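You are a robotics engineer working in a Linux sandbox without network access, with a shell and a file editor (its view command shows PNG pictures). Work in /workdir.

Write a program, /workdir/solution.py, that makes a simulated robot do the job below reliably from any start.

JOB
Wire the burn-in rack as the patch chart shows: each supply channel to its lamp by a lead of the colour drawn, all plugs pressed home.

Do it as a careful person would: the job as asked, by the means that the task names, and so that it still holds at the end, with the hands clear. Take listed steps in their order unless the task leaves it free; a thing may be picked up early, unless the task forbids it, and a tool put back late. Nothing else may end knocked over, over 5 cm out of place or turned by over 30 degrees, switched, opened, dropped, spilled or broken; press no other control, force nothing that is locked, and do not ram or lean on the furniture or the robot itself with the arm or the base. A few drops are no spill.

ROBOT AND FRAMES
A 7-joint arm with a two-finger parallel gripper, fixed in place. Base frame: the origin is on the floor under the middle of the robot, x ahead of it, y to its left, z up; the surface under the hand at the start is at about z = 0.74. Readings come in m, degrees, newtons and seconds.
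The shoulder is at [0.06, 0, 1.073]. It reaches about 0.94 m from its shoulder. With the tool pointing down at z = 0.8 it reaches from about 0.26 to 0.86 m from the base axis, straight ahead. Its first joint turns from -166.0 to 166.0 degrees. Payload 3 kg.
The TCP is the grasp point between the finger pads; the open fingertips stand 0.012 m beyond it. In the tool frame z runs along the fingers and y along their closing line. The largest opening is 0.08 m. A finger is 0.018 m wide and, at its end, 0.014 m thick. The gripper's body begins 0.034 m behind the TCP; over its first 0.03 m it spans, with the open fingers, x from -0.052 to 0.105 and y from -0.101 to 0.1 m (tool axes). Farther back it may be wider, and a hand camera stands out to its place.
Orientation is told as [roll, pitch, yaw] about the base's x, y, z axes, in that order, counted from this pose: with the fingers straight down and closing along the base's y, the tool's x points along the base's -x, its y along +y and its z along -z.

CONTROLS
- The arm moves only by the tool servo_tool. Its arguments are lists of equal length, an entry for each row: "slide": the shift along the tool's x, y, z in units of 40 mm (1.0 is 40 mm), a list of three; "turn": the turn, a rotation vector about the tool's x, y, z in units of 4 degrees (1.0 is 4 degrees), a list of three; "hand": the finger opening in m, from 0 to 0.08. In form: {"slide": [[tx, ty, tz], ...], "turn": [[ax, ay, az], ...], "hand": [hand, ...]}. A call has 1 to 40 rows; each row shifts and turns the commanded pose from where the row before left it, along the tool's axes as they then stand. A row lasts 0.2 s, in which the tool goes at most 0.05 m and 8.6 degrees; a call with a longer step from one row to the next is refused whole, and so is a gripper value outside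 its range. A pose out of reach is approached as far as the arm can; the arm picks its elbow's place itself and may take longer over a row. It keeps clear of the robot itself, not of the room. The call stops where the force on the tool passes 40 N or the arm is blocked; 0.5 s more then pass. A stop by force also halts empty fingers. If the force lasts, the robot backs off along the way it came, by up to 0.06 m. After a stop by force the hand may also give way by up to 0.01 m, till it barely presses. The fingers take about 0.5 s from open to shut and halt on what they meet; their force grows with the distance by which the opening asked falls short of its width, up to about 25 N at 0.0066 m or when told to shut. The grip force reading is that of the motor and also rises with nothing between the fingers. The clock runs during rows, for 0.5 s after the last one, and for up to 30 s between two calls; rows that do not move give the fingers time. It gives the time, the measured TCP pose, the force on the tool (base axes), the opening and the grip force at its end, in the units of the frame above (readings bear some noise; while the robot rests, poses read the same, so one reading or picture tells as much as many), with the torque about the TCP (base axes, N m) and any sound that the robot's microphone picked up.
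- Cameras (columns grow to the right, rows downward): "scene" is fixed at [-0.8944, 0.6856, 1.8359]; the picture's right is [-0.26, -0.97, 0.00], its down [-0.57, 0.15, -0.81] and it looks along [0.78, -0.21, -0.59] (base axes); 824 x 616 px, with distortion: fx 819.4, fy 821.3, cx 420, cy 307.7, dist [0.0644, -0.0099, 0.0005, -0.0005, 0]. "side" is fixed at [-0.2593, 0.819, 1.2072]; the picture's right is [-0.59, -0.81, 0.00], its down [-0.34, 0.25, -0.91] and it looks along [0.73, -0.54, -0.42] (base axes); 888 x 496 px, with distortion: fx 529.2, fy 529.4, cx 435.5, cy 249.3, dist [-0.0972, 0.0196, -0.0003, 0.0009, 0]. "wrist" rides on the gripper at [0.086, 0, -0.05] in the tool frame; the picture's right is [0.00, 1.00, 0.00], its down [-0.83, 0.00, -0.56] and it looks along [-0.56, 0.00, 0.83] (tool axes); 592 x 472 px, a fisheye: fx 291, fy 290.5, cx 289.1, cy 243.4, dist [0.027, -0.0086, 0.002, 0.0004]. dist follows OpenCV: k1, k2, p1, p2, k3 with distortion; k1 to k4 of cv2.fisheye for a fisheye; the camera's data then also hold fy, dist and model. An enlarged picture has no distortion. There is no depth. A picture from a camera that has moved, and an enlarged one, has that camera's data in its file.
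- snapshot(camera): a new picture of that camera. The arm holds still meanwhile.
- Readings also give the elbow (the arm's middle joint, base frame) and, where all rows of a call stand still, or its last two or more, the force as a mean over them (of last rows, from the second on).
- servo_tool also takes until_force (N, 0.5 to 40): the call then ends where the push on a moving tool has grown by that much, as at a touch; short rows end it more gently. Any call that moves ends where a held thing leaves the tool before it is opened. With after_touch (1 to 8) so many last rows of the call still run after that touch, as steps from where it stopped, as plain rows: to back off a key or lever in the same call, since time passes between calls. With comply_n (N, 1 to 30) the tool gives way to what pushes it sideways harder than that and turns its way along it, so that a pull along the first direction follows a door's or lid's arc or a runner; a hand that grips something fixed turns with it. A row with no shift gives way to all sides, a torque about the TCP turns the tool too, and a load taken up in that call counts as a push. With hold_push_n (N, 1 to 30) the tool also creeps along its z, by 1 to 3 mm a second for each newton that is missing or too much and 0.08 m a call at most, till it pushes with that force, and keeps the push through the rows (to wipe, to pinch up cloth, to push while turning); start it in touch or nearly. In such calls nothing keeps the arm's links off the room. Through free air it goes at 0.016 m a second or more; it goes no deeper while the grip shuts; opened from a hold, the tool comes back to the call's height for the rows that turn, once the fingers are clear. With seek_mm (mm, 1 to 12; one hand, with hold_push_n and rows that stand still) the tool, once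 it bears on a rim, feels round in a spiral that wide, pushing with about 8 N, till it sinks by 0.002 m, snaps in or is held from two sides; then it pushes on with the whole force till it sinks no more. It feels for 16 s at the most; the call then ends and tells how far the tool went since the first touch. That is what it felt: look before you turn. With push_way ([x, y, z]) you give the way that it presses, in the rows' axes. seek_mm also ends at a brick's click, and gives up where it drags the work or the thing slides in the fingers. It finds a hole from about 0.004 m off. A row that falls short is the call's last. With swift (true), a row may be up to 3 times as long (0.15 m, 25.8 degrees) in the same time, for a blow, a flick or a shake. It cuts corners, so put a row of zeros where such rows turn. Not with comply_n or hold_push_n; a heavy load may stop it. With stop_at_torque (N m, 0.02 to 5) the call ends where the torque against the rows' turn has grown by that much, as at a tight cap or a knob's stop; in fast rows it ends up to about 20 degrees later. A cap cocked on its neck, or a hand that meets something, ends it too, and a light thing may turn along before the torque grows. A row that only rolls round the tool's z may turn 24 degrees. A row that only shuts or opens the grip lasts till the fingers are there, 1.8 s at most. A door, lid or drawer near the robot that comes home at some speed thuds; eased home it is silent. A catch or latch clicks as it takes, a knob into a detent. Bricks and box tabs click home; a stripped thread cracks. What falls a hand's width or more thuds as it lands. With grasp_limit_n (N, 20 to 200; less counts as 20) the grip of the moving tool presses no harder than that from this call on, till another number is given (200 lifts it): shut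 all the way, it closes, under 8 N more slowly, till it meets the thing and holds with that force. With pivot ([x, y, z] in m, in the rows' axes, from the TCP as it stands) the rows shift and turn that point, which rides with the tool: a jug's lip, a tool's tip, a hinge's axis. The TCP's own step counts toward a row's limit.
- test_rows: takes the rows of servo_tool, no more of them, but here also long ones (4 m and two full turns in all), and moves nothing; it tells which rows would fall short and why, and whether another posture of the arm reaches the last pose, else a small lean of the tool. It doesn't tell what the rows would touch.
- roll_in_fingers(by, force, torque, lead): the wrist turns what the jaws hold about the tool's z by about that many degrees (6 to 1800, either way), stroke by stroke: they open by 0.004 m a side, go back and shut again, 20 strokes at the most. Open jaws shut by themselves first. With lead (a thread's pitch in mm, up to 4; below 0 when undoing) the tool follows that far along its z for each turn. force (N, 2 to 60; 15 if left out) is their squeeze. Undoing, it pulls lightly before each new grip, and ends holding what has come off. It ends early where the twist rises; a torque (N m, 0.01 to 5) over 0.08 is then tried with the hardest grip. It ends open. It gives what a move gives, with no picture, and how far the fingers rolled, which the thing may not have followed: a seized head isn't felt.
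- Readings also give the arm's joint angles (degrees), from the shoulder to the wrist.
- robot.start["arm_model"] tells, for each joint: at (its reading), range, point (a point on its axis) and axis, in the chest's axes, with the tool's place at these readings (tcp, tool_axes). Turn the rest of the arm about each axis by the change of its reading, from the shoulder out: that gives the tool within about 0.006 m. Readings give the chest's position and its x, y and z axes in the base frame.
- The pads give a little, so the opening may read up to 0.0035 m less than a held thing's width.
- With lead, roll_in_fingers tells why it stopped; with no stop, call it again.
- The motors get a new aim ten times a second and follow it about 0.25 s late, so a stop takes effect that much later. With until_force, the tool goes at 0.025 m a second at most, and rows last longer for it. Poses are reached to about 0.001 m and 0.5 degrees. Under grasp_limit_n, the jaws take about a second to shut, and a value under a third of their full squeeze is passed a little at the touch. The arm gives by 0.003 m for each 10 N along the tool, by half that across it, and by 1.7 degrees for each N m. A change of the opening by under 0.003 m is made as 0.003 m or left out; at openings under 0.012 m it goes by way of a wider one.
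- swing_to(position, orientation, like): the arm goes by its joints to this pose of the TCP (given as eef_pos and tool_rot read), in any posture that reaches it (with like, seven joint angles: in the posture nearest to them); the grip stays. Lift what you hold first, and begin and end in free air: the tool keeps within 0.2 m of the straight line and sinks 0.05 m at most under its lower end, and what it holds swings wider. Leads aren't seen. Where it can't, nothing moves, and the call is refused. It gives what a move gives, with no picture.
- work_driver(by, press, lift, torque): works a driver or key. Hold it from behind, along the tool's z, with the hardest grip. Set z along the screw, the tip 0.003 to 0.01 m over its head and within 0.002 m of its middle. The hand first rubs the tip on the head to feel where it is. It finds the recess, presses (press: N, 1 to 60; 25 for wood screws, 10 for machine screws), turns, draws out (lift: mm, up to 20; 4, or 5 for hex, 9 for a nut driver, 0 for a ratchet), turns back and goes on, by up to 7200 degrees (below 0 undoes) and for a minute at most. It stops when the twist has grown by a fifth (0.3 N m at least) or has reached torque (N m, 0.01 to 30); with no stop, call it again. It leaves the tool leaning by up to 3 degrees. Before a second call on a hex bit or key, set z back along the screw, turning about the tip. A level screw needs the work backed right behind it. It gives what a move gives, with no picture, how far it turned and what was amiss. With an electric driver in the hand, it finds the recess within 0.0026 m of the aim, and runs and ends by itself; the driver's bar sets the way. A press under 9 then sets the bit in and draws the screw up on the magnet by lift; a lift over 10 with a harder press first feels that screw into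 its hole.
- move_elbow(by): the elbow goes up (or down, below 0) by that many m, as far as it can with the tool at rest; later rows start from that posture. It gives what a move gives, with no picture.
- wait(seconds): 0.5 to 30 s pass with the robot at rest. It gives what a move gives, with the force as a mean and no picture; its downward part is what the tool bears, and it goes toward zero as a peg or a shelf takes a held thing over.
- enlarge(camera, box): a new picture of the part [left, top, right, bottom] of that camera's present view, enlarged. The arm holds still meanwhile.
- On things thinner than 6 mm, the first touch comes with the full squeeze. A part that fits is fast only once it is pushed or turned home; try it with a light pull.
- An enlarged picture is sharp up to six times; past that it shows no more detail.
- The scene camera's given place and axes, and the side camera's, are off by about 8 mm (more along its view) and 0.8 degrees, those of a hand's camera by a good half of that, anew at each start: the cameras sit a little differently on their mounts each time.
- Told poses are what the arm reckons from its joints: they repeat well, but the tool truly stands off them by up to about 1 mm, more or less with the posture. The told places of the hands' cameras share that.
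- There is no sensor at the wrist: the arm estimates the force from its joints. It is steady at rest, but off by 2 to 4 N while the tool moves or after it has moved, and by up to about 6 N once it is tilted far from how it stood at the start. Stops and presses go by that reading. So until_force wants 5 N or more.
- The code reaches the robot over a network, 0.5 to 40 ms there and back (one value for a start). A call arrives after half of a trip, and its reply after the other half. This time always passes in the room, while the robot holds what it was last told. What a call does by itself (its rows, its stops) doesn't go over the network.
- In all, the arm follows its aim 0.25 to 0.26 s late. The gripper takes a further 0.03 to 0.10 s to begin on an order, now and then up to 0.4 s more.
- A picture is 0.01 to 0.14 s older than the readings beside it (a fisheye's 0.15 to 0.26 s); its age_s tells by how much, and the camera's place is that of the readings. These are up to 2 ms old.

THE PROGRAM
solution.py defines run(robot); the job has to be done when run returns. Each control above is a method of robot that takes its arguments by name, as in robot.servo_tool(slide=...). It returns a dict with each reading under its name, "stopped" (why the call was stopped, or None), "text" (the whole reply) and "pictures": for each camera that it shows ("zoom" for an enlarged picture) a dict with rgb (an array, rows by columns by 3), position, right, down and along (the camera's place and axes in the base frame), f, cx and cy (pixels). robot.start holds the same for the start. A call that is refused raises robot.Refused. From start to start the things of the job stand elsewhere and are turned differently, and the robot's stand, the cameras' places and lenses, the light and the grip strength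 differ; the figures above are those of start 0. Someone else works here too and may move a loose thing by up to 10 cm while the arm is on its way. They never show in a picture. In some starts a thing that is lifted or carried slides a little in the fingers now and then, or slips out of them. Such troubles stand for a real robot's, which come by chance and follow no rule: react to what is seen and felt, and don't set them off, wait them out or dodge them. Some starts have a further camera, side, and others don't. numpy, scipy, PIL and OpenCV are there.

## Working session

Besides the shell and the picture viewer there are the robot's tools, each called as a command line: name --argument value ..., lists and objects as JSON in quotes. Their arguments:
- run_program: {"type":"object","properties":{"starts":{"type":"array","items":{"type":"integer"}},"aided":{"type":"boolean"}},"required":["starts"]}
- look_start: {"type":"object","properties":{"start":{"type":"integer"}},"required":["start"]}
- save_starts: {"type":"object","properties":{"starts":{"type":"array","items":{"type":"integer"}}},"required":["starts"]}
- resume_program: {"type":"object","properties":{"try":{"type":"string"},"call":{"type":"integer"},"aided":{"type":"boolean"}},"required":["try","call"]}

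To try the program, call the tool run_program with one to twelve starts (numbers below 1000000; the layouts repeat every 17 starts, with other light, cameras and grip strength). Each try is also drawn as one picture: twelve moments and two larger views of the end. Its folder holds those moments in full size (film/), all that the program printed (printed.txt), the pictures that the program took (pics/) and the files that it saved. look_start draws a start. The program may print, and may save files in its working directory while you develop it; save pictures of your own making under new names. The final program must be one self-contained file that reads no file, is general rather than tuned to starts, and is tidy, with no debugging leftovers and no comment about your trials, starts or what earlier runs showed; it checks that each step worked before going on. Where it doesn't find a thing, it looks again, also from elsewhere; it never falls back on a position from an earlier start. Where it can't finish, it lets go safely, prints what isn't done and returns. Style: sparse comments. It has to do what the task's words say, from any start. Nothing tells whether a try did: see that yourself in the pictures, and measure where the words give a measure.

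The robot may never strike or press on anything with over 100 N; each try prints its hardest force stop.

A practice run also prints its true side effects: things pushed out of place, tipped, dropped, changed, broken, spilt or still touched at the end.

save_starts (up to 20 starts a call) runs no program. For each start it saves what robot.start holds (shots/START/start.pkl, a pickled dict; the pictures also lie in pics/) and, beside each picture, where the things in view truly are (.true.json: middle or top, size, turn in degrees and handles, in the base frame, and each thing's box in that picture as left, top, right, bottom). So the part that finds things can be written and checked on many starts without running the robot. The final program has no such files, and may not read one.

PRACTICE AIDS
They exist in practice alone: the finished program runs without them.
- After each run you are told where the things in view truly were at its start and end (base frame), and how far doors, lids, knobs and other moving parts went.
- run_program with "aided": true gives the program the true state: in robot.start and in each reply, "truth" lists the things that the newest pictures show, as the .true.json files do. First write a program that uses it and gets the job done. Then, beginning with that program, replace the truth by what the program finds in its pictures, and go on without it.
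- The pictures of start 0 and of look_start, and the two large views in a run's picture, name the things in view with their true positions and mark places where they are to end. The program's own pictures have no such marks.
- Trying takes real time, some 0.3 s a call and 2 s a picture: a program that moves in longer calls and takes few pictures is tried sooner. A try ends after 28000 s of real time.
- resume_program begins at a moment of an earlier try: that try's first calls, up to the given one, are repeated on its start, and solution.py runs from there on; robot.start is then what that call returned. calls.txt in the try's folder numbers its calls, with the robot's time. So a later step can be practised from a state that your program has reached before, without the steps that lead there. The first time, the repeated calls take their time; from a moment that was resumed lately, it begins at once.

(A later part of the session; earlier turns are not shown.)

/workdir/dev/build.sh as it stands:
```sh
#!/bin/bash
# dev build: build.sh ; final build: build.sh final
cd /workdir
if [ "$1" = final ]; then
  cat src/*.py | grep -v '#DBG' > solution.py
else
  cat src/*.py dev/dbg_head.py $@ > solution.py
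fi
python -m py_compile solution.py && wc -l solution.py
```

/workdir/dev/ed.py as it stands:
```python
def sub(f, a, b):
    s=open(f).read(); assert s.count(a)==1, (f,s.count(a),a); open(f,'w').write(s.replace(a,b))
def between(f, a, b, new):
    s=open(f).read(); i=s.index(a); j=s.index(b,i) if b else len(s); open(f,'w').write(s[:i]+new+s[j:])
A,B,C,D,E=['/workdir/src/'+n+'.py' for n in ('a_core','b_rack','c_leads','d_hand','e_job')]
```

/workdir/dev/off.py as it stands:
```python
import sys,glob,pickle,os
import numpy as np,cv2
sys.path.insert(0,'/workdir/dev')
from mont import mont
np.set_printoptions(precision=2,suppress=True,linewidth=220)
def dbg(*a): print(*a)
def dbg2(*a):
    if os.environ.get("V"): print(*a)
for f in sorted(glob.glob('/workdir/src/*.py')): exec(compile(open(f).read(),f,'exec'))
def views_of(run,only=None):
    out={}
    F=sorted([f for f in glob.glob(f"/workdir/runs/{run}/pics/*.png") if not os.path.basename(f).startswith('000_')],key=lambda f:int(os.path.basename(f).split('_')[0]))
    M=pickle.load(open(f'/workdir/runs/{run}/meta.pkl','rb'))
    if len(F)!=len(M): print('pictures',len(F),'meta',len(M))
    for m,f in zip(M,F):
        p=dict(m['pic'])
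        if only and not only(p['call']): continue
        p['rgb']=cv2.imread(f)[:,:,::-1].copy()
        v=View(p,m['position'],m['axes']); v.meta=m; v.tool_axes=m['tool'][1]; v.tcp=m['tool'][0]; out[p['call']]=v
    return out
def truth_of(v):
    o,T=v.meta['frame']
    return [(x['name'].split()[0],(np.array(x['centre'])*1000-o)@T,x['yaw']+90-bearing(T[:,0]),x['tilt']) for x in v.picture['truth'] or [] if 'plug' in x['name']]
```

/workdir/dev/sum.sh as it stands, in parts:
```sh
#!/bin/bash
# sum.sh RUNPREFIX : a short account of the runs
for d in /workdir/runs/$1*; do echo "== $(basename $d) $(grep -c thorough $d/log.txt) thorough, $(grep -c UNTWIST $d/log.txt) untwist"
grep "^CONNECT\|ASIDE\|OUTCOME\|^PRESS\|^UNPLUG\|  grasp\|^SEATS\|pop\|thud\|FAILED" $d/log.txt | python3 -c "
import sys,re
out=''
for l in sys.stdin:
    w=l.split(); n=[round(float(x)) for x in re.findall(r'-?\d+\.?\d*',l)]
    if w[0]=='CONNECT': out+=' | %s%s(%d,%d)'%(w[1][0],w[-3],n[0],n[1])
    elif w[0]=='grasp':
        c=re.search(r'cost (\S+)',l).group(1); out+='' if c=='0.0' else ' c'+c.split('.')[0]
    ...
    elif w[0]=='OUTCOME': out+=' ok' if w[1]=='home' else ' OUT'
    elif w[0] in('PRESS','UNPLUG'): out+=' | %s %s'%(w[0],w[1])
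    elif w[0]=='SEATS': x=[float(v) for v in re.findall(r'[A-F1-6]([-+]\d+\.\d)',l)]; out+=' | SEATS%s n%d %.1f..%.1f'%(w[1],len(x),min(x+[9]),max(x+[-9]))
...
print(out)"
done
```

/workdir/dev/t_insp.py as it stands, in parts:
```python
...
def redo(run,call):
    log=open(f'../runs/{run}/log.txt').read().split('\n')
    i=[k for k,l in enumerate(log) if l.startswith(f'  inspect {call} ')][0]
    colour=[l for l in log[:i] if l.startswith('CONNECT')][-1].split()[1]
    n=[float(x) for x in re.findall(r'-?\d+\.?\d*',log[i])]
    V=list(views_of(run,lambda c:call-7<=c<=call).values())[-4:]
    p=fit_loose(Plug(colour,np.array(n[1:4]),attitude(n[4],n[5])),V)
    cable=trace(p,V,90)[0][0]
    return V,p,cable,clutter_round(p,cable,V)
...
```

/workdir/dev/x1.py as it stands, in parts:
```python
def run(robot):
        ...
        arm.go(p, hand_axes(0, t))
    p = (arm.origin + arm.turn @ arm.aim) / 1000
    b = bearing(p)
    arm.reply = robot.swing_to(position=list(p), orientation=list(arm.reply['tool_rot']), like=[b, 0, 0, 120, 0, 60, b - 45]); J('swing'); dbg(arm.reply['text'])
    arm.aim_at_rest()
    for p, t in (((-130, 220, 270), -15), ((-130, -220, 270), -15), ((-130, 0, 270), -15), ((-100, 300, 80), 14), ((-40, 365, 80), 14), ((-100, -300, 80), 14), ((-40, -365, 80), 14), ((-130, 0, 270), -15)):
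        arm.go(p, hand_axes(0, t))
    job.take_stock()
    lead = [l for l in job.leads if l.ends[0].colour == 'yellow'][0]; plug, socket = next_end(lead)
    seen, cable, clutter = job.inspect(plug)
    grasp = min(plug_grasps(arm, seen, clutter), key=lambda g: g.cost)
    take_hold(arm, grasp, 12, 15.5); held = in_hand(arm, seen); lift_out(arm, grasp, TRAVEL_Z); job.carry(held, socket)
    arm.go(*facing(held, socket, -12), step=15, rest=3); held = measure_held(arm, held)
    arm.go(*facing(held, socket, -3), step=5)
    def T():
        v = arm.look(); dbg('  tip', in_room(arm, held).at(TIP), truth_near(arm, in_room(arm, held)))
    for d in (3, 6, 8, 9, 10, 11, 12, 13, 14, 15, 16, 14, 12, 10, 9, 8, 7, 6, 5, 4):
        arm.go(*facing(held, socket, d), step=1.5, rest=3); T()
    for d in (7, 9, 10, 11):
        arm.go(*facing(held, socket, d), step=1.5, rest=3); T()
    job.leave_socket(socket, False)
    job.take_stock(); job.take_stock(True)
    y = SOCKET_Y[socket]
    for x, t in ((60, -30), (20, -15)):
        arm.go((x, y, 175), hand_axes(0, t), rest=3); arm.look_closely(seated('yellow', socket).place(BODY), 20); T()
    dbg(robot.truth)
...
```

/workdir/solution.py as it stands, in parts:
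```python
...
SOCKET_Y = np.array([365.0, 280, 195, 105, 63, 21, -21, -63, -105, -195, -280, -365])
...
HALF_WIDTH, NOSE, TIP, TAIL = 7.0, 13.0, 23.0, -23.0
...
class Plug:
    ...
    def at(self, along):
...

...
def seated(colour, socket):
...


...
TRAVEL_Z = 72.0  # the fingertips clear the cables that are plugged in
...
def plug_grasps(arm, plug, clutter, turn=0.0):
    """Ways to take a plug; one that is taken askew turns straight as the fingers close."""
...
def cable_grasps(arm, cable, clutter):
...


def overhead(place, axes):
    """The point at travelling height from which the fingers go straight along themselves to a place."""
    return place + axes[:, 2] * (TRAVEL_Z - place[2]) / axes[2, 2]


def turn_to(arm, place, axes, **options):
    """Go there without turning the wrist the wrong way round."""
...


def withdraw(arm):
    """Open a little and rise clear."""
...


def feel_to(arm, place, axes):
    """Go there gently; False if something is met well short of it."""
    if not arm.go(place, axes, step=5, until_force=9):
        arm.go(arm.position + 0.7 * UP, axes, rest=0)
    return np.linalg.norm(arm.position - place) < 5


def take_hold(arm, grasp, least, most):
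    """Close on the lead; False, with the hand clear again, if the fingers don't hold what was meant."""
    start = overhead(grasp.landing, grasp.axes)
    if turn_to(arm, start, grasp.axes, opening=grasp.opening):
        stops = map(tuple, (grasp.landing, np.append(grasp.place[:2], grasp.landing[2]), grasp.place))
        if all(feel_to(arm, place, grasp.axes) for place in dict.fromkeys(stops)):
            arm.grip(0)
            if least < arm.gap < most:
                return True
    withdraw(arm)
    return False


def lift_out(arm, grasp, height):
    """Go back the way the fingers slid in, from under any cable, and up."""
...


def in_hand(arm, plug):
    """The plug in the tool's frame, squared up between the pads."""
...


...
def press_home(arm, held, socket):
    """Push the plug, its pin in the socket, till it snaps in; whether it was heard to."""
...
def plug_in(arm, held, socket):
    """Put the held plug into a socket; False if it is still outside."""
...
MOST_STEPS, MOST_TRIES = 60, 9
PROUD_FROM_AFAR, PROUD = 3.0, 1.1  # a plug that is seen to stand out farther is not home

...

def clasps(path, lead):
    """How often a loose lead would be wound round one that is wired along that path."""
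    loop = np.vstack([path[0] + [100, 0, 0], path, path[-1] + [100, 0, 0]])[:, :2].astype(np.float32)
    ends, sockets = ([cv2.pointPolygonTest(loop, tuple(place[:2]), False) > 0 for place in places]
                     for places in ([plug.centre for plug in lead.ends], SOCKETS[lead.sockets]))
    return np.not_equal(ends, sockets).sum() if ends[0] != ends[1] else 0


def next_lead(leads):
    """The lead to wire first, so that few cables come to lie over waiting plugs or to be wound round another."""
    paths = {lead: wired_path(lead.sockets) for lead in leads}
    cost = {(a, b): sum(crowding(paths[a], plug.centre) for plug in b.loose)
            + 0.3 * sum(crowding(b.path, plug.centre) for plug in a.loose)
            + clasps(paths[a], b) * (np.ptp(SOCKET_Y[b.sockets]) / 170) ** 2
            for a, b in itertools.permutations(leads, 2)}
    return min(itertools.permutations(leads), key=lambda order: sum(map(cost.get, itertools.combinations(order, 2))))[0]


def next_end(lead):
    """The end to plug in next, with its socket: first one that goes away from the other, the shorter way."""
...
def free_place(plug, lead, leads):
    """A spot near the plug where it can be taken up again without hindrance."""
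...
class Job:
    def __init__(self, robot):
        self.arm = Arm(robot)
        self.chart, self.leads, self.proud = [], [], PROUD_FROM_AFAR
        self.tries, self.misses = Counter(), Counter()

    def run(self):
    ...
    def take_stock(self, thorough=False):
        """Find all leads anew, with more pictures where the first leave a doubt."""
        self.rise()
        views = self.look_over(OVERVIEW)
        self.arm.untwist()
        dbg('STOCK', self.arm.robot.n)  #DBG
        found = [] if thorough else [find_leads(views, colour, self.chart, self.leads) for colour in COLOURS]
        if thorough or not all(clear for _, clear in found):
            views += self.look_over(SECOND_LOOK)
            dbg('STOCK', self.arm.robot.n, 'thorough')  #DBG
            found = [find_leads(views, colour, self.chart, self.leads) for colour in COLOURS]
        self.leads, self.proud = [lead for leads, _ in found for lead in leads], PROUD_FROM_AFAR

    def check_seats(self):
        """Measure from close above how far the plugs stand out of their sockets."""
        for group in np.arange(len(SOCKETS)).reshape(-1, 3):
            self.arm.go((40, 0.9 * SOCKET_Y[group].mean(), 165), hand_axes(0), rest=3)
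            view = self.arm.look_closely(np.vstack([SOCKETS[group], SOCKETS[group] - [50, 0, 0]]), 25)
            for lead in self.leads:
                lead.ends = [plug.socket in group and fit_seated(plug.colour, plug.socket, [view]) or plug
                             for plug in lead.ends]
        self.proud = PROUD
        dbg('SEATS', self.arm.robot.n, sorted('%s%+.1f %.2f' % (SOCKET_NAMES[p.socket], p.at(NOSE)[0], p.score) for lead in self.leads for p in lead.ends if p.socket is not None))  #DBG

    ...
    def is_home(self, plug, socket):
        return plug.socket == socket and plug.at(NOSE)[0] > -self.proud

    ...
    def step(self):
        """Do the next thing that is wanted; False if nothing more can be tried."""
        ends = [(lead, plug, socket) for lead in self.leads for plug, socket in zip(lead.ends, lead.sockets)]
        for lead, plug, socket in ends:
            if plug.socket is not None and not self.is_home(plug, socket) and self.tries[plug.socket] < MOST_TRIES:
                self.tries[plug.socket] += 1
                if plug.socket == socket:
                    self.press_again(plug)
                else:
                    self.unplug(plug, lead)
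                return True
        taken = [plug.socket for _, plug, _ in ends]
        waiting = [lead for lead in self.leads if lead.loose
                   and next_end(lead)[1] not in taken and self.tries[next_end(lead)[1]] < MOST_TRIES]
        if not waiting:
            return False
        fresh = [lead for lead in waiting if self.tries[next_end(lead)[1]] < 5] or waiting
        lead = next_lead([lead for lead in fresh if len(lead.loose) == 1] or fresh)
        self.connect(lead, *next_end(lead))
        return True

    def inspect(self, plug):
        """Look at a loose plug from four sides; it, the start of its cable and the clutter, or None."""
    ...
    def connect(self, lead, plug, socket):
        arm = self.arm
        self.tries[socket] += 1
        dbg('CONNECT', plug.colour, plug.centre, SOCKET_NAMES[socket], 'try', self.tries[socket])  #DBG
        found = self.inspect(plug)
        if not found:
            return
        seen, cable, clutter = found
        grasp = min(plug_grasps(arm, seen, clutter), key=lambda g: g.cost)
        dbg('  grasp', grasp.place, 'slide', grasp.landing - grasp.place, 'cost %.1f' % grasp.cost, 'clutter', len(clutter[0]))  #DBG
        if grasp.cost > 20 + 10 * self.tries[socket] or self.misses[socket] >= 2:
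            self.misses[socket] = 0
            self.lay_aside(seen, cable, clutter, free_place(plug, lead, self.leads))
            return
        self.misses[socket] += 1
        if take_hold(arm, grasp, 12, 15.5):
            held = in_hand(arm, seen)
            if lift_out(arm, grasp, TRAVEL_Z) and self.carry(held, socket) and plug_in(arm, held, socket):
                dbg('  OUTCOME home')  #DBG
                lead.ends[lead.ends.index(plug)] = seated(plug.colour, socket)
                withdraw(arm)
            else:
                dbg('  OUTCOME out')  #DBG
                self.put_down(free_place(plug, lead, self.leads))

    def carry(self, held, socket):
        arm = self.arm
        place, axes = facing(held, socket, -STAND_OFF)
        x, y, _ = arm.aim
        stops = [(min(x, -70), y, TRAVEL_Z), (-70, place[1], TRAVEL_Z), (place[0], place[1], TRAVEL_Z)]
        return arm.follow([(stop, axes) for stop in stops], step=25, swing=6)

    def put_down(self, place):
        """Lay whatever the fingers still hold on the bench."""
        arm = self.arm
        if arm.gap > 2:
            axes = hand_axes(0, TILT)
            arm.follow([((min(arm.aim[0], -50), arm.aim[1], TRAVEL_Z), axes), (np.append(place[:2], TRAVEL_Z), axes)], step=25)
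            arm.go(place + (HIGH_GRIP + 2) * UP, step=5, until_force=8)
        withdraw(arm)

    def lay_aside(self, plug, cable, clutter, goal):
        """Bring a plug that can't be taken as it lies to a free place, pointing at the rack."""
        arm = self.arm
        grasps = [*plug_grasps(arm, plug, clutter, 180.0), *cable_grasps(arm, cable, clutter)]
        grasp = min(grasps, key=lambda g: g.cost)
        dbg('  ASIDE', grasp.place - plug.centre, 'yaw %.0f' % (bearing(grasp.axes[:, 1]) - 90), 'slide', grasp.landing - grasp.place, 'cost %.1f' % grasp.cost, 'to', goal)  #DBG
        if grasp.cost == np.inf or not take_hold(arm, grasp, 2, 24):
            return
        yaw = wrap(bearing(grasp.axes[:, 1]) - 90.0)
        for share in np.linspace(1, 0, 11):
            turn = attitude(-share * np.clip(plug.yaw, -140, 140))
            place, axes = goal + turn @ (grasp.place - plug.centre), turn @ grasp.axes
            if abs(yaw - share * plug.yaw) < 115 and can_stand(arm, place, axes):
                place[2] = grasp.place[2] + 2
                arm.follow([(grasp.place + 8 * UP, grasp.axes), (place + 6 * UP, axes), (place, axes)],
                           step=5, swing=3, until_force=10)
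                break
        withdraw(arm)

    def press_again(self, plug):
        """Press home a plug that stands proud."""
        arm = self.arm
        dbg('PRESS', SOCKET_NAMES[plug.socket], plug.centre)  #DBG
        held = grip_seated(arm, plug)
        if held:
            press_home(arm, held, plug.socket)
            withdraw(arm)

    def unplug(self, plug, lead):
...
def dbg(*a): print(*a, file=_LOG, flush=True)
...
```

```bash
cd /workdir/dev; python3 - <<'E'
from ed import *
sub(E,"PROUD_FROM_AFAR, PROUD = 3.0, 1.1  # a plug that is seen to stand out farther is not home",
      "PROUD_FROM_AFAR, PROUD = 3.0, 0.8  # a plug that is seen to stand out farther is pressed again")
sub(E,'''def clasps(path''','''def lies_under(plug, socket):
    """Whether a plug in that socket would keep the fingers from this one."""
    return plug.centre[0] > -70 and abs(plug.centre[1] - SOCKET_Y[socket]) < 22


def clasps(path''')
sub(E,'''            + 0.3 * sum(crowding''','''            + 8 * sum(lies_under(plug, socket) for plug in b.loose for socket in a.sockets)
            + 0.3 * sum(crowding''')
sub(E,'''        self.chart, self.leads, self.proud = [], [], PROUD_FROM_AFAR
        self.tries, self.misses = Counter(), Counter()
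''','''        self.chart, self.leads, self.seat_limit, self.pressed = [], [], -PROUD_FROM_AFAR, set()
        self.tries, self.misses, self.clearings = Counter(), Counter(), Counter()
''')
sub(E,"self.leads, self.proud = [lead for leads, _ in found for lead in leads], PROUD_FROM_AFAR","self.leads, self.seat_limit = [lead for leads, _ in found for lead in leads], -PROUD_FROM_AFAR")
sub(E,"        self.proud = PROUD\n",'''        noses = [plug.at(NOSE)[0] for lead in self.leads for plug in lead.ends if plug.socket is not None]
        self.seat_limit = max(np.median(noses or [0.0]), -0.5) - PROUD
''')
sub(E,"plug.at(NOSE)[0] > -self.proud","plug.at(NOSE)[0] > self.seat_limit - 1.0 * (socket in self.pressed)")
sub(E,'''        self.connect(lead, *next_end(lead))
        return True
''','''        plug, socket = next_end(lead)
        self.pressed.clear()
        for owner, other, _ in ends:
            if other is not plug and other.socket is None and lies_under(other, socket) and self.clearings[socket] < 2:
                self.clearings[socket] += 1
                self.clear_away(other, owner)
                return True
        self.connect(lead, plug, socket)
        return True
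''')
between(E,"        if grasp.cost > 20 + 10","    def carry(",'''        if grasp.cost > 14 + 5 * self.tries[socket] or self.misses[socket] >= 2:
            drag = drag_grasp(arm, seen, cable, clutter)
            if drag.cost < grasp.cost or self.misses[socket] >= 2:
                self.misses[socket] = 0
                self.lay_aside(seen, drag, free_place(plug, lead, self.leads))
                return
        if not take_hold(arm, grasp, 12, 15.5):
            self.misses[socket] += 1
            return
        self.misses[socket] = 0
        held = in_hand(arm, seen)
        if lift_out(arm, grasp, TRAVEL_Z) and self.carry(held, socket) and plug_in(arm, held, socket):
            dbg('  OUTCOME home')  #DBG
            lead.ends[lead.ends.index(plug)] = seated(plug.colour, socket)
            withdraw(arm)
        else:
            dbg('  OUTCOME out')  #DBG
            self.put_down(free_place(plug, lead, self.leads))

    def clear_away(self, plug, lead):
        dbg('CLEAR', plug.colour, plug.centre)  #DBG
        found = self.inspect(plug)
        if found:
            self.lay_aside(found[0], drag_grasp(self.arm, *found), free_place(plug, lead, self.leads))

''')
between(E,"    def lay_aside(","        dbg('  ASIDE'",'''    def lay_aside(self, plug, grasp, goal):
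        """Drag a plug to a free place, pointing at the rack."""
        arm = self.arm
''')
sub(E,"if grasp.cost == np.inf or not take_hold(arm, grasp, 2, 24):","if not take_hold(arm, grasp, 2, 24):")
sub(E,"until_force=10)","until_force=7)")
sub(E,'''            press_home(arm, held, plug.socket)
''','''            press_home(arm, held, plug.socket)
            self.pressed.add(plug.socket)
''')
sub(D,'''def overhead(place''','''def drag_grasp(arm, plug, cable, clutter):
    """The best hold on a lead for dragging its plug: by the plug, the wrong way round, or by the cable."""
    return min([*plug_grasps(arm, plug, clutter, 180.0), *cable_grasps(arm, cable, clutter)], key=lambda g: g.cost)


def overhead(place''')
sub(D,'''    start = overhead(grasp.landing, grasp.axes)
    if turn_to''','''    if grasp.cost == np.inf:
        return False
    if turn_to''')
sub(D,"turn_to(arm, start, grasp.axes,","turn_to(arm, overhead(grasp.landing, grasp.axes), grasp.axes,")
sub(D,"step=5, until_force=9)","step=5, until_force=8)")
sub('/workdir/dev/sum.sh','''^PRESS\\|^UNPLUG''','''^PRESS\\|^CLEAR\\|^UNPLUG''')
sub('/workdir/dev/sum.sh',"('PRESS','UNPLUG')","('PRESS','UNPLUG','CLEAR')")
sub('/workdir/dev/t_insp.py',"l.startswith('CONNECT')","l.startswith(('CONNECT','CLEAR'))")
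E
./build.sh; cd ..; python3 -m pyflakes solution.py 2>/dev/null | head; python3 -c "import solution"
```

```text
1341 solution.py
```

run_program --starts '[62,63,64,65,66,67,77]'

```text
start 62: the program ran to its end; ended at 714 s after 408 calls; force stops 0; side effects: none; picture: runs/011_start62/film.png
truly, at the start (base frame, m): red patch lead middle [0.125, 0.635, 0.743]; red plug middle [0.218, 0.722, 0.747], turned -61.0 degrees; red plug middle [0.248, 0.668, 0.747], turned -61.0 degrees; blue patch lead middle [0.225, 0.512, 0.743]; blue plug middle [0.311, 0.607, 0.747], turned -56.0 degrees; blue plug middle [0.345, 0.556, 0.747], turned -56.0 degrees; yellow patch lead middle [0.336, 0.379, 0.743]; yellow plug middle [0.375, 0.501, 0.747], turned -32.0 degrees; yellow plug middle [0.427, 0.468, 0.747], turned -32.0 degrees; yellow patch lead middle [0.47, 0.276, 0.743]; yellow plug middle [0.501, 0.4, 0.747], turned -28.0 degrees; yellow plug middle [0.556, 0.371, 0.747], turned -28.0 degrees; red patch lead middle [0.516, 0.188, 0.744]; red plug middle [0.576, 0.301, 0.747], turned -39.0 degrees; red plug middle [0.62, 0.26, 0.747], turned -46.0 degrees; blue patch lead middle [0.587, 0.157, 0.743]
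truly, at the end (base frame, m): red patch lead middle [0.301, 0.55, 0.758]; red plug middle [0.317, 0.699, 0.782], turned -45.0 degrees; red plug middle [0.441, 0.575, 0.782], turned -45.0 degrees; blue patch lead middle [0.296, 0.582, 0.764]; blue plug middle [0.257, 0.759, 0.782], turned -45.0 degrees; blue plug middle [0.471, 0.546, 0.782], turned -45.0 degrees; yellow patch lead middle [0.372, 0.484, 0.759]; yellow plug middle [0.377, 0.639, 0.782], turned -45.0 degrees; yellow plug middle [0.53, 0.486, 0.782], turned -45.0 degrees; yellow patch lead middle [0.496, 0.36, 0.759]; yellow plug middle [0.5, 0.516, 0.782], turned -45.0 degrees; yellow plug middle [0.653, 0.363, 0.782], turned -45.0 degrees; red patch lead middle [0.596, 0.282, 0.764]; red plug middle [0.56, 0.457, 0.782], turned -45.0 degrees; red plug middle [0.773, 0.243, 0.782], turned -45.0 degrees; blue patch lead middle [0.568, 0.283, 0.758]
steps 13 time 713.8 undone 0

start 63: the program ran to its end; ended at 978 s after 553 calls; force stops 0; side effects: none; picture: runs/011_start63/film.png
truly, at the start (base frame, m): red patch lead middle [0.167, 0.445, 0.743]; red plug middle [0.267, 0.524, 0.747], turned -66.0 degrees; red plug middle [0.292, 0.467, 0.747], turned -66.0 degrees; blue patch lead middle [0.301, 0.378, 0.743]; blue plug middle [0.385, 0.474, 0.747], turned -55.0 degrees; blue plug middle [0.421, 0.423, 0.747], turned -55.0 degrees; yellow patch lead middle [0.378, 0.255, 0.743]; yellow plug middle [0.47, 0.343, 0.747], turned -60.0 degrees; yellow plug middle [0.5, 0.29, 0.747], turned -60.0 degrees; yellow patch lead middle [0.543, 0.128, 0.743]; yellow plug middle [0.561, 0.254, 0.747], turned -22.0 degrees; yellow plug middle [0.619, 0.231, 0.747], turned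 -22.0 degrees; red patch lead middle [0.593, 0.026, 0.743]; red plug middle [0.624, 0.15, 0.747], turned -30.0 degrees; red plug middle [0.678, 0.12, 0.747], turned -32.0 degrees; blue patch lead middle [0.624, 0.011, 0.744]
truly, at the end (base frame, m): red patch lead middle [0.372, 0.409, 0.758]; red plug middle [0.388, 0.558, 0.782], turned -45.0 degrees; red plug middle [0.512, 0.434, 0.782], turned -45.0 degrees; blue patch lead middle [0.367, 0.44, 0.763]; blue plug middle [0.328, 0.618, 0.782], turned -45.0 degrees; blue plug middle [0.541, 0.404, 0.782], turned -46.0 degrees; yellow patch lead middle [0.444, 0.341, 0.76]; yellow plug middle [0.448, 0.497, 0.781], turned -45.0 degrees; yellow plug middle [0.601, 0.345, 0.782], turned -45.0 degrees; yellow patch lead middle [0.604, 0.286, 0.791]; yellow plug middle [0.571, 0.375, 0.782], turned -45.0 degrees; yellow plug middle [0.724, 0.222, 0.782], turned -45.0 degrees; red patch lead middle [0.671, 0.154, 0.763]; red plug middle [0.629, 0.314, 0.781], turned -46.0 degrees; red plug middle [0.844, 0.102, 0.782], turned -46.0 degrees; blue patch lead middle [0.707, 0.138, 0.773]
Not done: channel 5 to lamp F (red)
steps 20 time 978.0 undone 1

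start 64: the program ran to its end; ended at 749 s after 420 calls; force stops 1, the hardest at 45 N; side effects: none; picture: runs/011_start64/film.png
truly, at the start (base frame, m): red patch lead middle [0.143, 0.634, 0.743]; red plug middle [0.252, 0.7, 0.747], turned -73.0 degrees; red plug middle [0.27, 0.64, 0.747], turned -73.0 degrees; blue patch lead middle [0.249, 0.495, 0.743]; blue plug middle [0.326, 0.597, 0.747], turned -51.0 degrees; blue plug middle [0.365, 0.548, 0.747], turned -51.0 degrees; yellow patch lead middle [0.391, 0.377, 0.744]; yellow plug middle [0.423, 0.522, 0.747], turned -17.0 degrees; yellow plug middle [0.464, 0.453, 0.747], turned -20.0 degrees; yellow patch lead middle [0.501, 0.37, 0.743]; yellow plug middle [0.563, 0.48, 0.747], turned -40.0 degrees; yellow plug middle [0.61, 0.439, 0.747], turned -44.0 degrees; red patch lead middle [0.54, 0.249, 0.744]; red plug middle [0.621, 0.365, 0.747], turned -50.0 degrees; red plug middle [0.638, 0.3, 0.747], turned -37.0 degrees; blue patch lead middle [0.624, 0.191, 0.744]
truly, at the end (base frame, m): red patch lead middle [0.332, 0.59, 0.757]; red plug middle [0.353, 0.734, 0.782], turned -45.0 degrees; red plug middle [0.476, 0.611, 0.782], turned -45.0 degrees; blue patch lead middle [0.33, 0.618, 0.764]; blue plug middle [0.293, 0.795, 0.782], turned -45.0 degrees; blue plug middle [0.506, 0.581, 0.782], turned -45.0 degrees; yellow patch lead middle [0.405, 0.525, 0.757]; yellow plug middle [0.413, 0.674, 0.782], turned -45.0 degrees; yellow plug middle [0.565, 0.522, 0.782], turned -46.0 degrees; yellow patch lead middle [0.536, 0.391, 0.76]; yellow plug middle [0.536, 0.551, 0.782], turned -45.0 degrees; yellow plug middle [0.689, 0.399, 0.782], turned -45.0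 degrees; red patch lead middle [0.632, 0.318, 0.761]; red plug middle [0.595, 0.492, 0.782], turned -45.0 degrees; red plug middle [0.809, 0.278, 0.782], turned -45.0 degrees; blue patch lead middle [0.6, 0.321, 0.759]
steps 13 time 748.7 undone 0

start 65: the program ran to its end; ended at 674 s after 382 calls; force stops 0; side effects: none; picture: runs/011_start65/film.png
truly, at the start (base frame, m): red patch lead middle [0.171, 0.661, 0.743]; red plug middle [0.229, 0.775, 0.747], turned -41.0 degrees; red plug middle [0.275, 0.734, 0.747], turned -41.0 degrees; blue patch lead middle [0.23, 0.541, 0.743]; blue plug middle [0.319, 0.633, 0.747], turned -58.0 degrees; blue plug middle [0.352, 0.58, 0.747], turned -58.0 degrees; yellow patch lead middle [0.4, 0.388, 0.743]; yellow plug middle [0.401, 0.516, 0.747], turned -14.0 degrees; yellow plug middle [0.461, 0.501, 0.747], turned -14.0 degrees; yellow patch lead middle [0.477, 0.304, 0.743]; yellow plug middle [0.499, 0.43, 0.747], turned -24.0 degrees; yellow plug middle [0.555, 0.405, 0.747], turned -24.0 degrees; red patch lead middle [0.566, 0.21, 0.743]; red plug middle [0.581, 0.314, 0.747], turned -43.0 degrees; red plug middle [0.657, 0.323, 0.747], turned -26.0 degrees; blue patch lead middle [0.601, 0.178, 0.745]
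truly, at the end (base frame, m): red patch lead middle [0.332, 0.59, 0.757]; red plug middle [0.353, 0.734, 0.782], turned -45.0 degrees; red plug middle [0.476, 0.611, 0.782], turned -45.0 degrees; blue patch lead middle [0.33, 0.618, 0.764]; blue plug middle [0.293, 0.795, 0.782], turned -45.0 degrees; blue plug middle [0.506, 0.581, 0.782], turned -46.0 degrees; yellow patch lead middle [0.41, 0.516, 0.761]; yellow plug middle [0.413, 0.674, 0.782], turned -45.0 degrees; yellow plug middle [0.565, 0.522, 0.782], turned -45.0 degrees; yellow patch lead middle [0.53, 0.397, 0.76]; yellow plug middle [0.536, 0.551, 0.782], turned -45.0 degrees; yellow plug middle [0.689, 0.399, 0.782], turned -45.0 degrees; red patch lead middle [0.631, 0.317, 0.765]; red plug middle [0.595, 0.492, 0.782], turned -45.0 degrees; red plug middle [0.809, 0.278, 0.782], turned -45.0 degrees; blue patch lead middle [0.603, 0.318, 0.758]
steps 12 time 674.1 undone 0

start 66: the program ran to its end; ended at 1436 s after 798 calls; force stops 0; side effects: none; picture: runs/011_start66/film.png
truly, at the start (base frame, m): red patch lead middle [0.293, 0.488, 0.743]; red plug middle [0.365, 0.593, 0.747], turned -49.0 degrees; red plug middle [0.406, 0.547, 0.747], turned -49.0 degrees; blue patch lead middle [0.39, 0.407, 0.743]; blue plug middle [0.446, 0.522, 0.747], turned -39.0 degrees; blue plug middle [0.492, 0.483, 0.747], turned -42.0 degrees; yellow patch lead middle [0.408, 0.293, 0.743]; yellow plug middle [0.516, 0.367, 0.747], turned -63.0 degrees; yellow plug middle [0.531, 0.309, 0.747], turned -77.0 degrees; yellow patch lead middle [0.558, 0.192, 0.743]; yellow plug middle [0.62, 0.304, 0.747], turned -43.0 degrees; yellow plug middle [0.665, 0.262, 0.747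], turned -43.0 degrees; red patch lead middle [0.628, 0.103, 0.743]; red plug middle [0.702, 0.206, 0.747], turned -49.0 degrees; red plug middle [0.742, 0.161, 0.747], turned -55.0 degrees; blue patch lead middle [0.677, 0.074, 0.744]
truly, at the end (base frame, m): red patch lead middle [0.402, 0.449, 0.757]; red plug middle [0.423, 0.593, 0.782], turned -46.0 degrees; red plug middle [0.547, 0.469, 0.782], turned -45.0 degrees; blue patch lead middle [0.401, 0.477, 0.763]; blue plug middle [0.363, 0.653, 0.782], turned -45.0 degrees; blue plug middle [0.577, 0.44, 0.782], turned -45.0 degrees; yellow patch lead middle [0.482, 0.375, 0.758]; yellow plug middle [0.483, 0.533, 0.782], turned -45.0 degrees; yellow plug middle [0.636, 0.38, 0.782], turned -45.0 degrees; yellow patch lead middle [0.61, 0.25, 0.756]; yellow plug middle [0.607, 0.41, 0.782], turned -45.0 degrees; yellow plug middle [0.759, 0.257, 0.782], turned -45.0 degrees; red patch lead middle [0.551, 0.31, 0.761]; red plug middle [0.596, 0.273, 0.753], turned 0.0 degrees; red plug middle [0.52, 0.36, 0.75], turned -19.0 degrees; blue patch lead middle [0.655, 0.232, 0.765]
Not done: channel 5 to lamp F (red)
steps 27 time 1436.2 undone 1

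start 67: the program ran to its end; ended at 916 s after 527 calls; force stops 1, the hardest at 40 N; side effects: none; picture: runs/011_start67/film.png
truly, at the start (base frame, m): red patch lead middle [0.246, 0.55, 0.743]; red plug middle [0.292, 0.67, 0.747], turned -35.0 degrees; red plug middle [0.342, 0.634, 0.747], turned -35.0 degrees; blue patch lead middle [0.337, 0.452, 0.743]; blue plug middle [0.371, 0.576, 0.747], turned -29.0 degrees; blue plug middle [0.425, 0.545, 0.747], turned -29.0 degrees; yellow patch lead middle [0.348, 0.335, 0.743]; yellow plug middle [0.429, 0.433, 0.747], turned -54.0 degrees; yellow plug middle [0.466, 0.383, 0.747], turned -54.0 degrees; yellow patch lead middle [0.48, 0.256, 0.744]; yellow plug middle [0.53, 0.373, 0.747], turned -37.0 degrees; yellow plug middle [0.58, 0.336, 0.747], turned -37.0 degrees; red patch lead middle [0.535, 0.191, 0.744]; red plug middle [0.628, 0.279, 0.747], turned -61.0 degrees; red plug middle [0.658, 0.224, 0.747], turned -61.0 degrees; blue patch lead middle [0.704, 0.083, 0.743]
truly, at the end (base frame, m): red patch lead middle [0.332, 0.519, 0.757]; red plug middle [0.353, 0.664, 0.782], turned -45.0 degrees; red plug middle [0.476, 0.54, 0.782], turned -45.0 degrees; blue patch lead middle [0.33, 0.548, 0.763]; blue plug middle [0.293, 0.724, 0.782], turned -45.0 degrees; blue plug middle [0.506, 0.51, 0.782], turned -45.0 degrees; yellow patch lead middle [0.41, 0.445, 0.76]; yellow plug middle [0.413, 0.604, 0.782], turned -45.0 degrees; yellow plug middle [0.565, 0.451, 0.782], turned -45.0 degrees; yellow patch lead middle [0.53, 0.325, 0.759]; yellow plug middle [0.536, 0.481, 0.782], turned -45.0 degrees; yellow plug middle [0.688, 0.328, 0.781], turned -45.0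 degrees; red patch lead middle [0.632, 0.247, 0.761]; red plug middle [0.595, 0.421, 0.781], turned -45.0 degrees; red plug middle [0.809, 0.208, 0.782], turned -45.0 degrees; blue patch lead middle [0.603, 0.248, 0.757]
steps 19 time 916.2 undone 0

start 77: the program ran to its end; ended at 2331 s after 1208 calls; force stops 0; side effects: none; picture: runs/011_start77/film.png
truly, at the start (base frame, m): red patch lead middle [0.143, 0.513, 0.743]; red plug middle [0.235, 0.601, 0.747], turned -60.0 degrees; red plug middle [0.266, 0.547, 0.747], turned -60.0 degrees; blue patch lead middle [0.252, 0.471, 0.744]; blue plug middle [0.341, 0.563, 0.747], turned -57.0 degrees; blue plug middle [0.372, 0.509, 0.747], turned -60.0 degrees; yellow patch lead middle [0.29, 0.379, 0.744]; yellow plug middle [0.403, 0.437, 0.747], turned -75.0 degrees; yellow plug middle [0.418, 0.377, 0.747], turned -77.0 degrees; yellow patch lead middle [0.454, 0.168, 0.744]; yellow plug middle [0.45, 0.297, 0.747], turned -13.0 degrees; yellow plug middle [0.511, 0.28, 0.747], turned -10.0 degrees; red patch lead middle [0.54, 0.153, 0.743]; red plug middle [0.594, 0.267, 0.747], turned -37.0 degrees; red plug middle [0.644, 0.23, 0.747], turned -40.0 degrees; blue patch lead middle [0.671, 0.058, 0.743]
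truly, at the end (base frame, m): red patch lead middle [0.324, 0.457, 0.761]; red plug middle [0.353, 0.593, 0.782], turned -45.0 degrees; red plug middle [0.476, 0.469, 0.782], turned -45.0 degrees; blue patch lead middle [0.335, 0.474, 0.763]; blue plug middle [0.293, 0.653, 0.782], turned -45.0 degrees; blue plug middle [0.506, 0.44, 0.782], turned -45.0 degrees; yellow patch lead middle [0.414, 0.372, 0.761]; yellow plug middle [0.413, 0.533, 0.782], turned -45.0 degrees; yellow plug middle [0.565, 0.38, 0.782], turned -45.0 degrees; yellow patch lead middle [0.53, 0.255, 0.76]; yellow plug middle [0.536, 0.41, 0.782], turned -45.0 degrees; yellow plug middle [0.688, 0.257, 0.782], turned -45.0 degrees; red patch lead middle [0.632, 0.176, 0.764]; red plug middle [0.595, 0.351, 0.782], turned -45.0 degrees; red plug middle [0.809, 0.137, 0.782], turned -45.0 degrees; blue patch lead middle [0.603, 0.177, 0.757]
Not done: channel 3 to lamp D (yellow)
Not done: channel 5 to lamp F (red)
Not done: channel 6 to lamp E (blue)
steps 60 time 2330.8 undone 3
```

```bash
cd /workdir; dev/sum.sh 011 | cut -c1-2600; grep -h '^SEATS' runs/011_start{63,67,77}/log.txt | sed "s/ 0\.[0-9][0-9]'/'/g; s/ 1\.00'/'/g" | tr -d "',[]" | head -30
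```

```text
== 011_start62 0 thorough, 1 untwist
 | y4(-98,39) ok | yC(-113,99) ok | r1(-84,307) ok | rB(-64,364) c9 ok | yD(-76,-121) ok | y3(-94,-61) ok | b6(-77,-290) ok | bE(-89,-349) ok | b2(-94,158) c8 ok | bA(-82,220) ok | r5(-111,-184) c18 ok | rF(-109,-239) c12 ok | SEATS384 n12 -0.2..1.0 | PRESS E | SEATS408 n12 0.4..1.0
== 011_start63 0 thorough, 1 untwist
 | y4(-123,11) ok | yC(-107,71) ok | y3(-105,-57) ok | yD(-79,-114) ok | r1(-145,283) ok | rB(-117,339) ok | b6(-100,-294) ok | bE(-136,-351) ok | b2(-85,162) c8 ok | bA(-74,223) ok | r5(-131,-175) c26 ASIDE | r5(-193,-120) c13 ok | PRESS 5 | rF(-110,-204) ok | PRESS 5 | SEATS433 n12 -2.2..0.6 | PRESS 5 | SEATS457 n12 -2.1..0.4 | PRESS 5 | SEATS481 n12 -2.2..0.6 | PRESS 5 | SEATS505 n12 -2.1..0.8 | PRESS 5 | SEATS529 n12 -2.3..0.7 | PRESS 5 | SEATS553 n12 -2.0..0.7
== 011_start64 1 thorough, 2 untwist
 | r1(-138,272) ok | rB(-106,324) ok | b2(-136,139) c17 ok | bA(-129,201) c5 ok | y4(-134,1) ok | yC(-114,79) ok | y3(-44,-50) c5 ok | yD(-40,-111) ok | b6(-80,-316) ok | bE(-103,-373) ok | r5(-84,-170) c11 ok | rF(-108,-227) c6 ok [#379 short] | SEATS386 n12 -1.1..0.8 | PRESS B [#387 short] [#388 short] [#390 the force on the tool] [#391 short] [#392 short] [#394 short] [#396 short] [#413 short] | SEATS420 n12 -0.2..0.7
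== 011_start65 0 thorough, 1 untwist
 | r1(-68,334) [#36 short] [#40 short] ok | rB(-70,395) [#64 short] [#68 short] c12 ok | b2(-123,172) ok | bA(-108,232) c8 ok | y4(-102,38) ok | yC(-133,91) ok | y3(-125,-39) ok | yD(-102,-97) ok | b6(-102,-305) ok | bE(-123,-358) ok | r5(-148,-178) c5 ok | rF(-88,-226) c0 ok [#375 short] | SEATS382 n12 0.3..0.9
== 011_start66 3 thorough, 1 untwist
 | r1(-59,259) ok | rB(-53,320) c6 ok | b2(-42,152) ok | bA(-47,214) ok | y4(-137,3) ok | yC(-107,54) ok | yD(-76,-126) ok | y3(-78,-64) ok | b6(-81,-306) ok | bE(-111,-362) [#291 short] [#295 short] ok | r5(-89,-192) c59 ASIDE [#328 the force on the tool] [#330 the force on the tool] | r5(-89,-193) c62 ASIDE [#350 the force on the tool] [#352 the force on the tool] | r5(-88,-193) c66 ASIDE [#377 pop] | b6(-127,-115) ok | r5(-134,-170) c17 | r5(-88,-179) c29 ok | rF(-72,-80) c38 ASIDE [#474 the force on the tool] | rF(-75,-72) c44 ASIDE [#496 the force on the tool] | rF(-75,-71) c49 ASIDE [#518 the force on the tool] | rF(-78,-83) c44 ASIDE [#540 the force on the tool] | rF(-79,-80) c25 | rF(-80,-83) c36 | rF(-68,-62) c63 ASIDE [#604 the force on the tool] | rF(-74,-63) c40 [#628 pop] [#633 the force on the tool] [#638 the force on the tool] [#643 the force on the tool] [#648 the force on the tool] OUT | rF(-118,-70) c34 [#709 short] | SEATS710 n10 -1.3..1.1 | PRESS 6 [#753 short] | SEATS754 n10 -0.2..0.8 | PRESS D [#797 short] | SEATS798 n10 -0.1..0.9
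== 011_start67 0 thorough, 1 untwist
 | r1(-42,267) ok | rB(-53,327) c3 ok | b2(-47,146) c3 ok | bA(-64,206) ok | y4(-132,2) ok | yC(-123,63) ok | y3(-93,-50) ok | yD(-84,-112) ok | b6(-55,-334) ok | bE(-47,-393) [#289 short] c12 [#298 the force on the tool] ok | rF(-107,-247) c11 ok | r5(-53,-210) c59 ASIDE [#360 the force on the tool] | r5(-55,-211) c46 ASIDE [#382 the force on the tool] | r5(-51,-206) c69 ASIDE [#403 the force on the tool] | r5(-56,-210) c49 ASIDE [#424 the force on the tool] | PRESS D | r5(-63,-223) c20 [#459 the force on the tool] ok | PRESS 5 | SEATS503 n12 -0.5..1.3 | PRESS D | SEATS527 n12 0.2..1.2
== 011_start77 2 thorough, 1 untwist
 | b6(-41,-308) ok | bE(-49,-370) c12 ok | PRESS E | PRESS E | PRESS E | r5(-75,-123) c10 ok | PRESS 5 | PRESS 6 | PRESS E | PRESS E | PRESS E | rF(-66,-185) ok | PRESS 5 | PRESS F | PRESS F | PRESS F | PRESS F | PRESS F | PRESS F | PRESS F | PRESS F | PRESS 6 | PRESS E | PRESS E | y3(-156,0) ok | PRESS 5 | PRESS 3 | PRESS 5 | yD(-124,-55) ok | PRESS 5 | PRESS 3 | PRESS D | PRESS D | PRESS D | PRESS D | PRESS D | PRESS D | PRESS D | PRESS D | PRESS 6 | bA(-43,265) ok | PRESS 5 | PRESS 3 | PRESS 6 | b2(-59,204) ok | yC(-88,133) c11 ok | PRESS 3 | PRESS 5 | y4(-121,79) c1 ok | PRESS 5 | PRESS 4 | PRESS 3 | r1(-108,307) c11 ok | PRESS 4 | PRESS 3 | rB(-88,367) c6 ok | PRESS C | PRESS 4 | PRESS 3 | SEATS1170 n12 -3.5..0.4 | PRESS 6 | SEATS1208 n12 -3.6..0.2
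SEATS 433 1-0.1 2-0.1 3-0.1 4+0.4 5-2.2 6+0.5 A+0.2 B+0.1 C+0.0 D+0.2 E+0.4 F+0.6
SEATS 457 1+0.4 2+0.4 3+0.4 4+0.3 5-2.1 6+0.4 A+0.4 B+0.4 C+0.2 D+0.1 E+0.3 F+0.4
SEATS 481 1+0.5 2+0.6 3+0.5 4+0.3 5-2.2 6+0.4 A+0.2 B+0.2 C+0.0 D+0.2 E+0.5 F+0.5
SEATS 505 1+0.4 2+0.5 3+0.5 4+0.4 5-2.1 6+0.5 A+0.5 B+0.6 C+0.4 D+0.4 E+0.7 F+0.8
SEATS 529 1+0.6 2+0.5 3+0.5 4+0.2 5-2.3 6+0.3 A+0.4 B+0.4 C+0.1 D+0.3 E+0.5 F+0.7
SEATS 553 1+0.3 2+0.3 3+0.3 4+0.4 5-2.0 6+0.5 A+0.3 B+0.4 C+0.1 D+0.3 E+0.6 F+0.7
SEATS 503 1+0.5 2+0.8 3+0.7 4+0.5 5+0.6 6+1.0 A+0.2 B+0.5 C+0.5 D-0.5 E+1.2 F+1.3
SEATS 527 1+0.5 2+0.9 3+0.8 4+0.4 5+0.4 6+0.8 A+0.4 B+0.7 C+0.6 D+0.2 E+1.1 F+1.2
SEATS 1170 1-1.1 2-1.1 3-1.7 4-1.7 5-2.0 6-2.1 A+0.4 B-0.5 C-1.0 D-2.9 E-3.2 F-3.5
SEATS 1208 1-1.1 2-1.2 3-1.9 4-1.9 5-2.1 6-2.2 A+0.2 B-0.6 C-1.2 D-3.0 E-3.2 F-3.6
```

```bash
cd /workdir; for s in 62 63 64 65 66 67 77; do grep -h '^survey' runs/011_start$s/log.txt; done; grep -h '^survey' runs/010*/log.txt; sed -n '/^PRESS B/,/^SEATS/p' runs/011_start64/log.txt | cut -c1-260; grep -B3 '^SEATS 386' runs/011_start64/log.txt | cut -c1-200; grep -h '#379' runs/011_start64/log.txt | cut -c1-200
```

```text
survey [-1.25  3.94  6.19  0.42  0.35 -0.27 -9.76  1.3   0.79  0.78] [2 6 7 6 7 7 7 7 6 7 6 2] 0.44564638778457366
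survey [-4.04  0.39  0.18 -0.42 -0.5  -0.42  9.1   1.81  0.87  0.46] [2 5 7 6 7 7 7 7 6 7 5 2] 0.25954473022807856
survey [-0.39  2.38 -0.18 -0.02  0.19 -0.45 -2.13  4.94  0.53  0.61] [2 5 7 6 7 7 6 7 6 7 6 2] 0.613103832572332
survey [-0.61  3.82  4.97  0.03 -0.05  0.1  -5.74  2.13  0.45 -0.08] [2 6 7 6 7 7 7 7 6 7 6 2] 0.2861301682751319
survey [-4.03 -1.57  7.69 -0.21 -0.17  0.3  -2.26 -2.24  0.81 -0.53] [2 6 7 6 7 7 7 7 6 7 6 2] 0.49254134023741436
survey [ 4.64  1.9   2.89  0.05 -0.26  0.09 -4.81  1.71 -0.19 -0.07] [2 6 7 6 7 7 7 7 6 7 6 2] 1.2576061090958275
survey [-2.24  1.89  3.14  0.24 -0.48  0.64  8.48 -1.77  1.74  0.12] [0 3 3 2 3 4 6 6 5 6 4 2] 1.0383093797101244
survey [-2.23  2.44  2.82  0.28 -0.5   0.68 -0.49 -3.82  2.16 -0.04] [2 6 7 6 7 7 7 7 6 7 5 2] 0.8301305647060433
survey [-3.26 -2.53  5.32 -0.06  0.02  0.07 -3.94 -2.45  0.85 -0.18] [2 6 7 6 7 7 7 7 6 7 6 2] 0.626535026240497
survey [-4.89  0.02  4.2  -0.26  0.33 -0.05 -1.36  1.95  0.54 -0.25] [2 6 7 6 7 7 7 7 6 7 6 2] 0.4491032555770311
survey [-2.47  7.96  6.57 -0.19 -0.2   0.38 -0.39  7.55  0.47 -0.63] [2 6 7 6 7 7 7 7 6 7 6 2] 0.3578727802012876
survey [ 0.47 -2.96  0.8  -0.15 -0.14  0.09 -1.64 -2.41  1.   -0.19] [2 6 7 6 7 7 7 7 6 7 5 2] 0.4581522889392874
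survey [-0.17  1.92  2.73 -0.25 -0.15  0.5  -1.36  1.6   0.63 -0.92] [2 6 7 6 7 7 7 7 6 7 6 2] 0.36432770906749934
survey [-0.47 -1.16 -0.   -0.12  0.12  0.16 -1.53  0.26  0.56 -0.49] [2 5 7 6 7 7 7 7 6 7 5 2] 0.8919936497401602
PRESS B [-13.99 280.02  42.04]
  #387 t=679/1144 to [-59.  280.  110.5] err [  93.8 -500.2   51.4] yaw -0 F [-0. -0. -1.] gap 26.2 J 29 83 29 6 -29 90 -12  FAILED None
  #388 t=680/1145 to [-24.3 280.   72. ] err [  60.4 -497.2   89.5] yaw -0 F [-1. -0.  0.] gap 26.2 J 29 83 33 7 -33 89 -11  FAILED None
  #389 t=682/1146 to [  36.  -217.2  161.5] err [0.  0.  0.1] yaw -0 F [-1. -1.  0.] gap 30.1 J 29 83 33 7 -33 89 -11  
  #390 t=683/1147 to [  36.6 -217.2   82. ] err [ 0.  -0.2 56.1] yaw -0 F [-6.  2.  6.] gap 30.1 J 29 86 33 5 -32 88 -12  FAILED stopped in row 4: the force on the tool passed its limit at 45 N (the readings are from after the stop); the commanded pose is now 
  #391 t=684/1148 to [ -70.  -217.4  150. ] err [107.1  -0.1 -12. ] yaw -0 F [-6.  1.  5.] gap 30.1 J 29 86 35 5 -35 87 -11  FAILED None
  #392 t=684/1148 to [-115 -220  270] err [ 149.7    1.6 -130.6] yaw -0 F [-0.  1. -1.] gap 30.1 J 29 86 43 5 -43 89 -11  FAILED None
  #394 t=685/1151 to [-115    0  270] err [ 149.1 -215.1 -128.3] yaw 0 F [-0. -0.  1.] gap 30.1 J 28 86 49 6 -48 89 -11  FAILED None
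  #396 t=686/1153 to [-115  220  270] err [ 149.2 -430.4 -127.2] yaw 0 F [-0.  1.  0.] gap 30.1 J 28 86 54 6 -53 90 -11  FAILED None
UNTWIST [31.6, 62.5, 0.9, 47.6, -0.6, 70.5, -12.7]
STOCK 398
   red ['5-0.4 0.72', 'F-0.0 0.89', '-13,-401,7/-9 0.43'] [179, 261, 307]
   yellow ['4-0.8 0.70', 'D-0.1 0.75', '-10,-191,20/0 0.66', '-182,-133,-355/158 0.67'] [419, 609, 612]
   blue ['6-0.0 0.78', 'E+0.1 0.82', '-10,-287,24/-1 0.68', '-9,-80,11/7 0.44'] [384, 593, 601]
  #399 t=707/1185 to [-170 -330  220] err [ 0.1 -0.7 -1.1] yaw 0 F [-1.  1. -1.] gap 30.1 J 21 30 -3 89 -5 73 -24  
  #401 t=709/1187 to [ -95 -200  210] err [ 0.7 -0.2  0.6] yaw 0 F [ 0.  1. -0.] gap 30.1 J 30 36 1 80 -4 77 -11  
  #403 t=711/1189 to [-200  -70  200] err [ 0.2 -0.6 -0.8] yaw 0 F [-1. -0.  0.] gap 30.1 J 35 16 5 115 -2 63 -1  
  #405 t=713/1192 to [-95   0 210] err [ 0.3  0.  -0.2] yaw 0 F [-2. -1.  0.] gap 30.1 J 42 33 6 87 -2 75 4  
  #407 t=714/1194 to [-200   70  200] err [0.5 0.3 0.3] yaw -0 F [-1. -0. -0.] gap 30.1 J 45 17 9 113 0 63 10  
  #409 t=716/1197 to [-95 200 210] err [ 0.9  0.2 -0.7] yaw -0 F [-1.  0. -0.] gap 30.1 J 55 41 12 74 -3 79 21  
  #411 t=718/1200 to [-170  330  220] err [ 0.4  0.1 -0.2] yaw -0 F [-1. -0.  0.] gap 30.1 J 63 37 16 79 -2 76 33  
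STOCK 412 thorough
   red ['B-0.3 0.77', '1-0.4 0.81', '5-0.6 0.75', 'F-0.1 0.86'] [-47, 616, 616]
   yellow ['C-0.7 0.79', '3-0.9 0.82', '4-0.9 0.74', 'D-0.3 0.73'] [-52, 324, 353]
   blue ['A-0.1 0.73', '2-0.6 0.85', '6-0.3 0.77', 'E+0.1 0.78'] [-20, 616, 616]
  #413 t=742/1232 to [ 40. 252. 165.] err [-43.6  15.   10.7] yaw 0 F [-1.  3. -1.] gap 30.1 J 65 69 5 30 -3 83 22  FAILED None
  #415 t=744/1235 to [ 40.   56.7 165. ] err [-0.4 -0.1  0.7] yaw 0 F [-1. -1. -0.] gap 30.1 J 50 56 1 55 -1 68 7  
  #417 t=746/1238 to [ 40.  -56.7 165. ] err [-1.1  0.1  0.3] yaw -0 F [-1.  1. -1.] gap 30.1 J 42 54 0 58 0 66 -1  
  #419 t=749/1241 to [  40. -252.  165.] err [-2.5 -0.3  0.3] yaw 0 F [-1.  0.  0.] gap 30.1 J 29 72 0 26 0 80 -15  
SEATS 420 ['1+0.5 0.92', '2+0.5 0.93', '3+0.4 0.92', '4+0.5 0.92', '5+0.7 0.93', '6+0.7 0.91', 'A-0.1 0.90', 'B-0.2 0.90', 'C-0.1 0.88', 'D+0.5 0.89', 'E+0.6 0.92', 'F+0.7 0.91']
  #381 t=673/1133 to [ 40.   56.7 165. ] err [-0.4 -0.8  1.2] yaw 0 F [-1.  1. -0.] gap 26.2 J 47 56 7 54 -7 68 9  
  #383 t=675/1137 to [ 40.  -56.7 165. ] err [-0.2 -0.6  0.2] yaw -0 F [-0.  1. -0.] gap 26.2 J 39 55 7 58 -6 66 0  
  #385 t=678/1141 to [  40. -252.  165.] err [-2.2  1.   0.3] yaw -0 F [-0.  1.  1.] gap 26.2 J 23 74 22 24 -21 82 -11  
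SEATS 386 ['1+0.5 0.92', '2+0.5 0.94', '3+0.5 0.91', '4+0.5 0.92', '5+0.7 0.93', '6+0.8 0.91', 'A-0.8 0.91', 'B-1.0 0.91', 'C-1.1 0.90', 'D+0.5 0.90', 'E+0.7 0.91', 'F+0.7 0.92']
  #379 t=670/1130 to [ 40. 252. 165.] err [-37.9  -6.9  24.9] yaw 0 F [-1.  0.  0.] gap 26.2 J 62 71 12 25 -10 87 21  FAILED None
```

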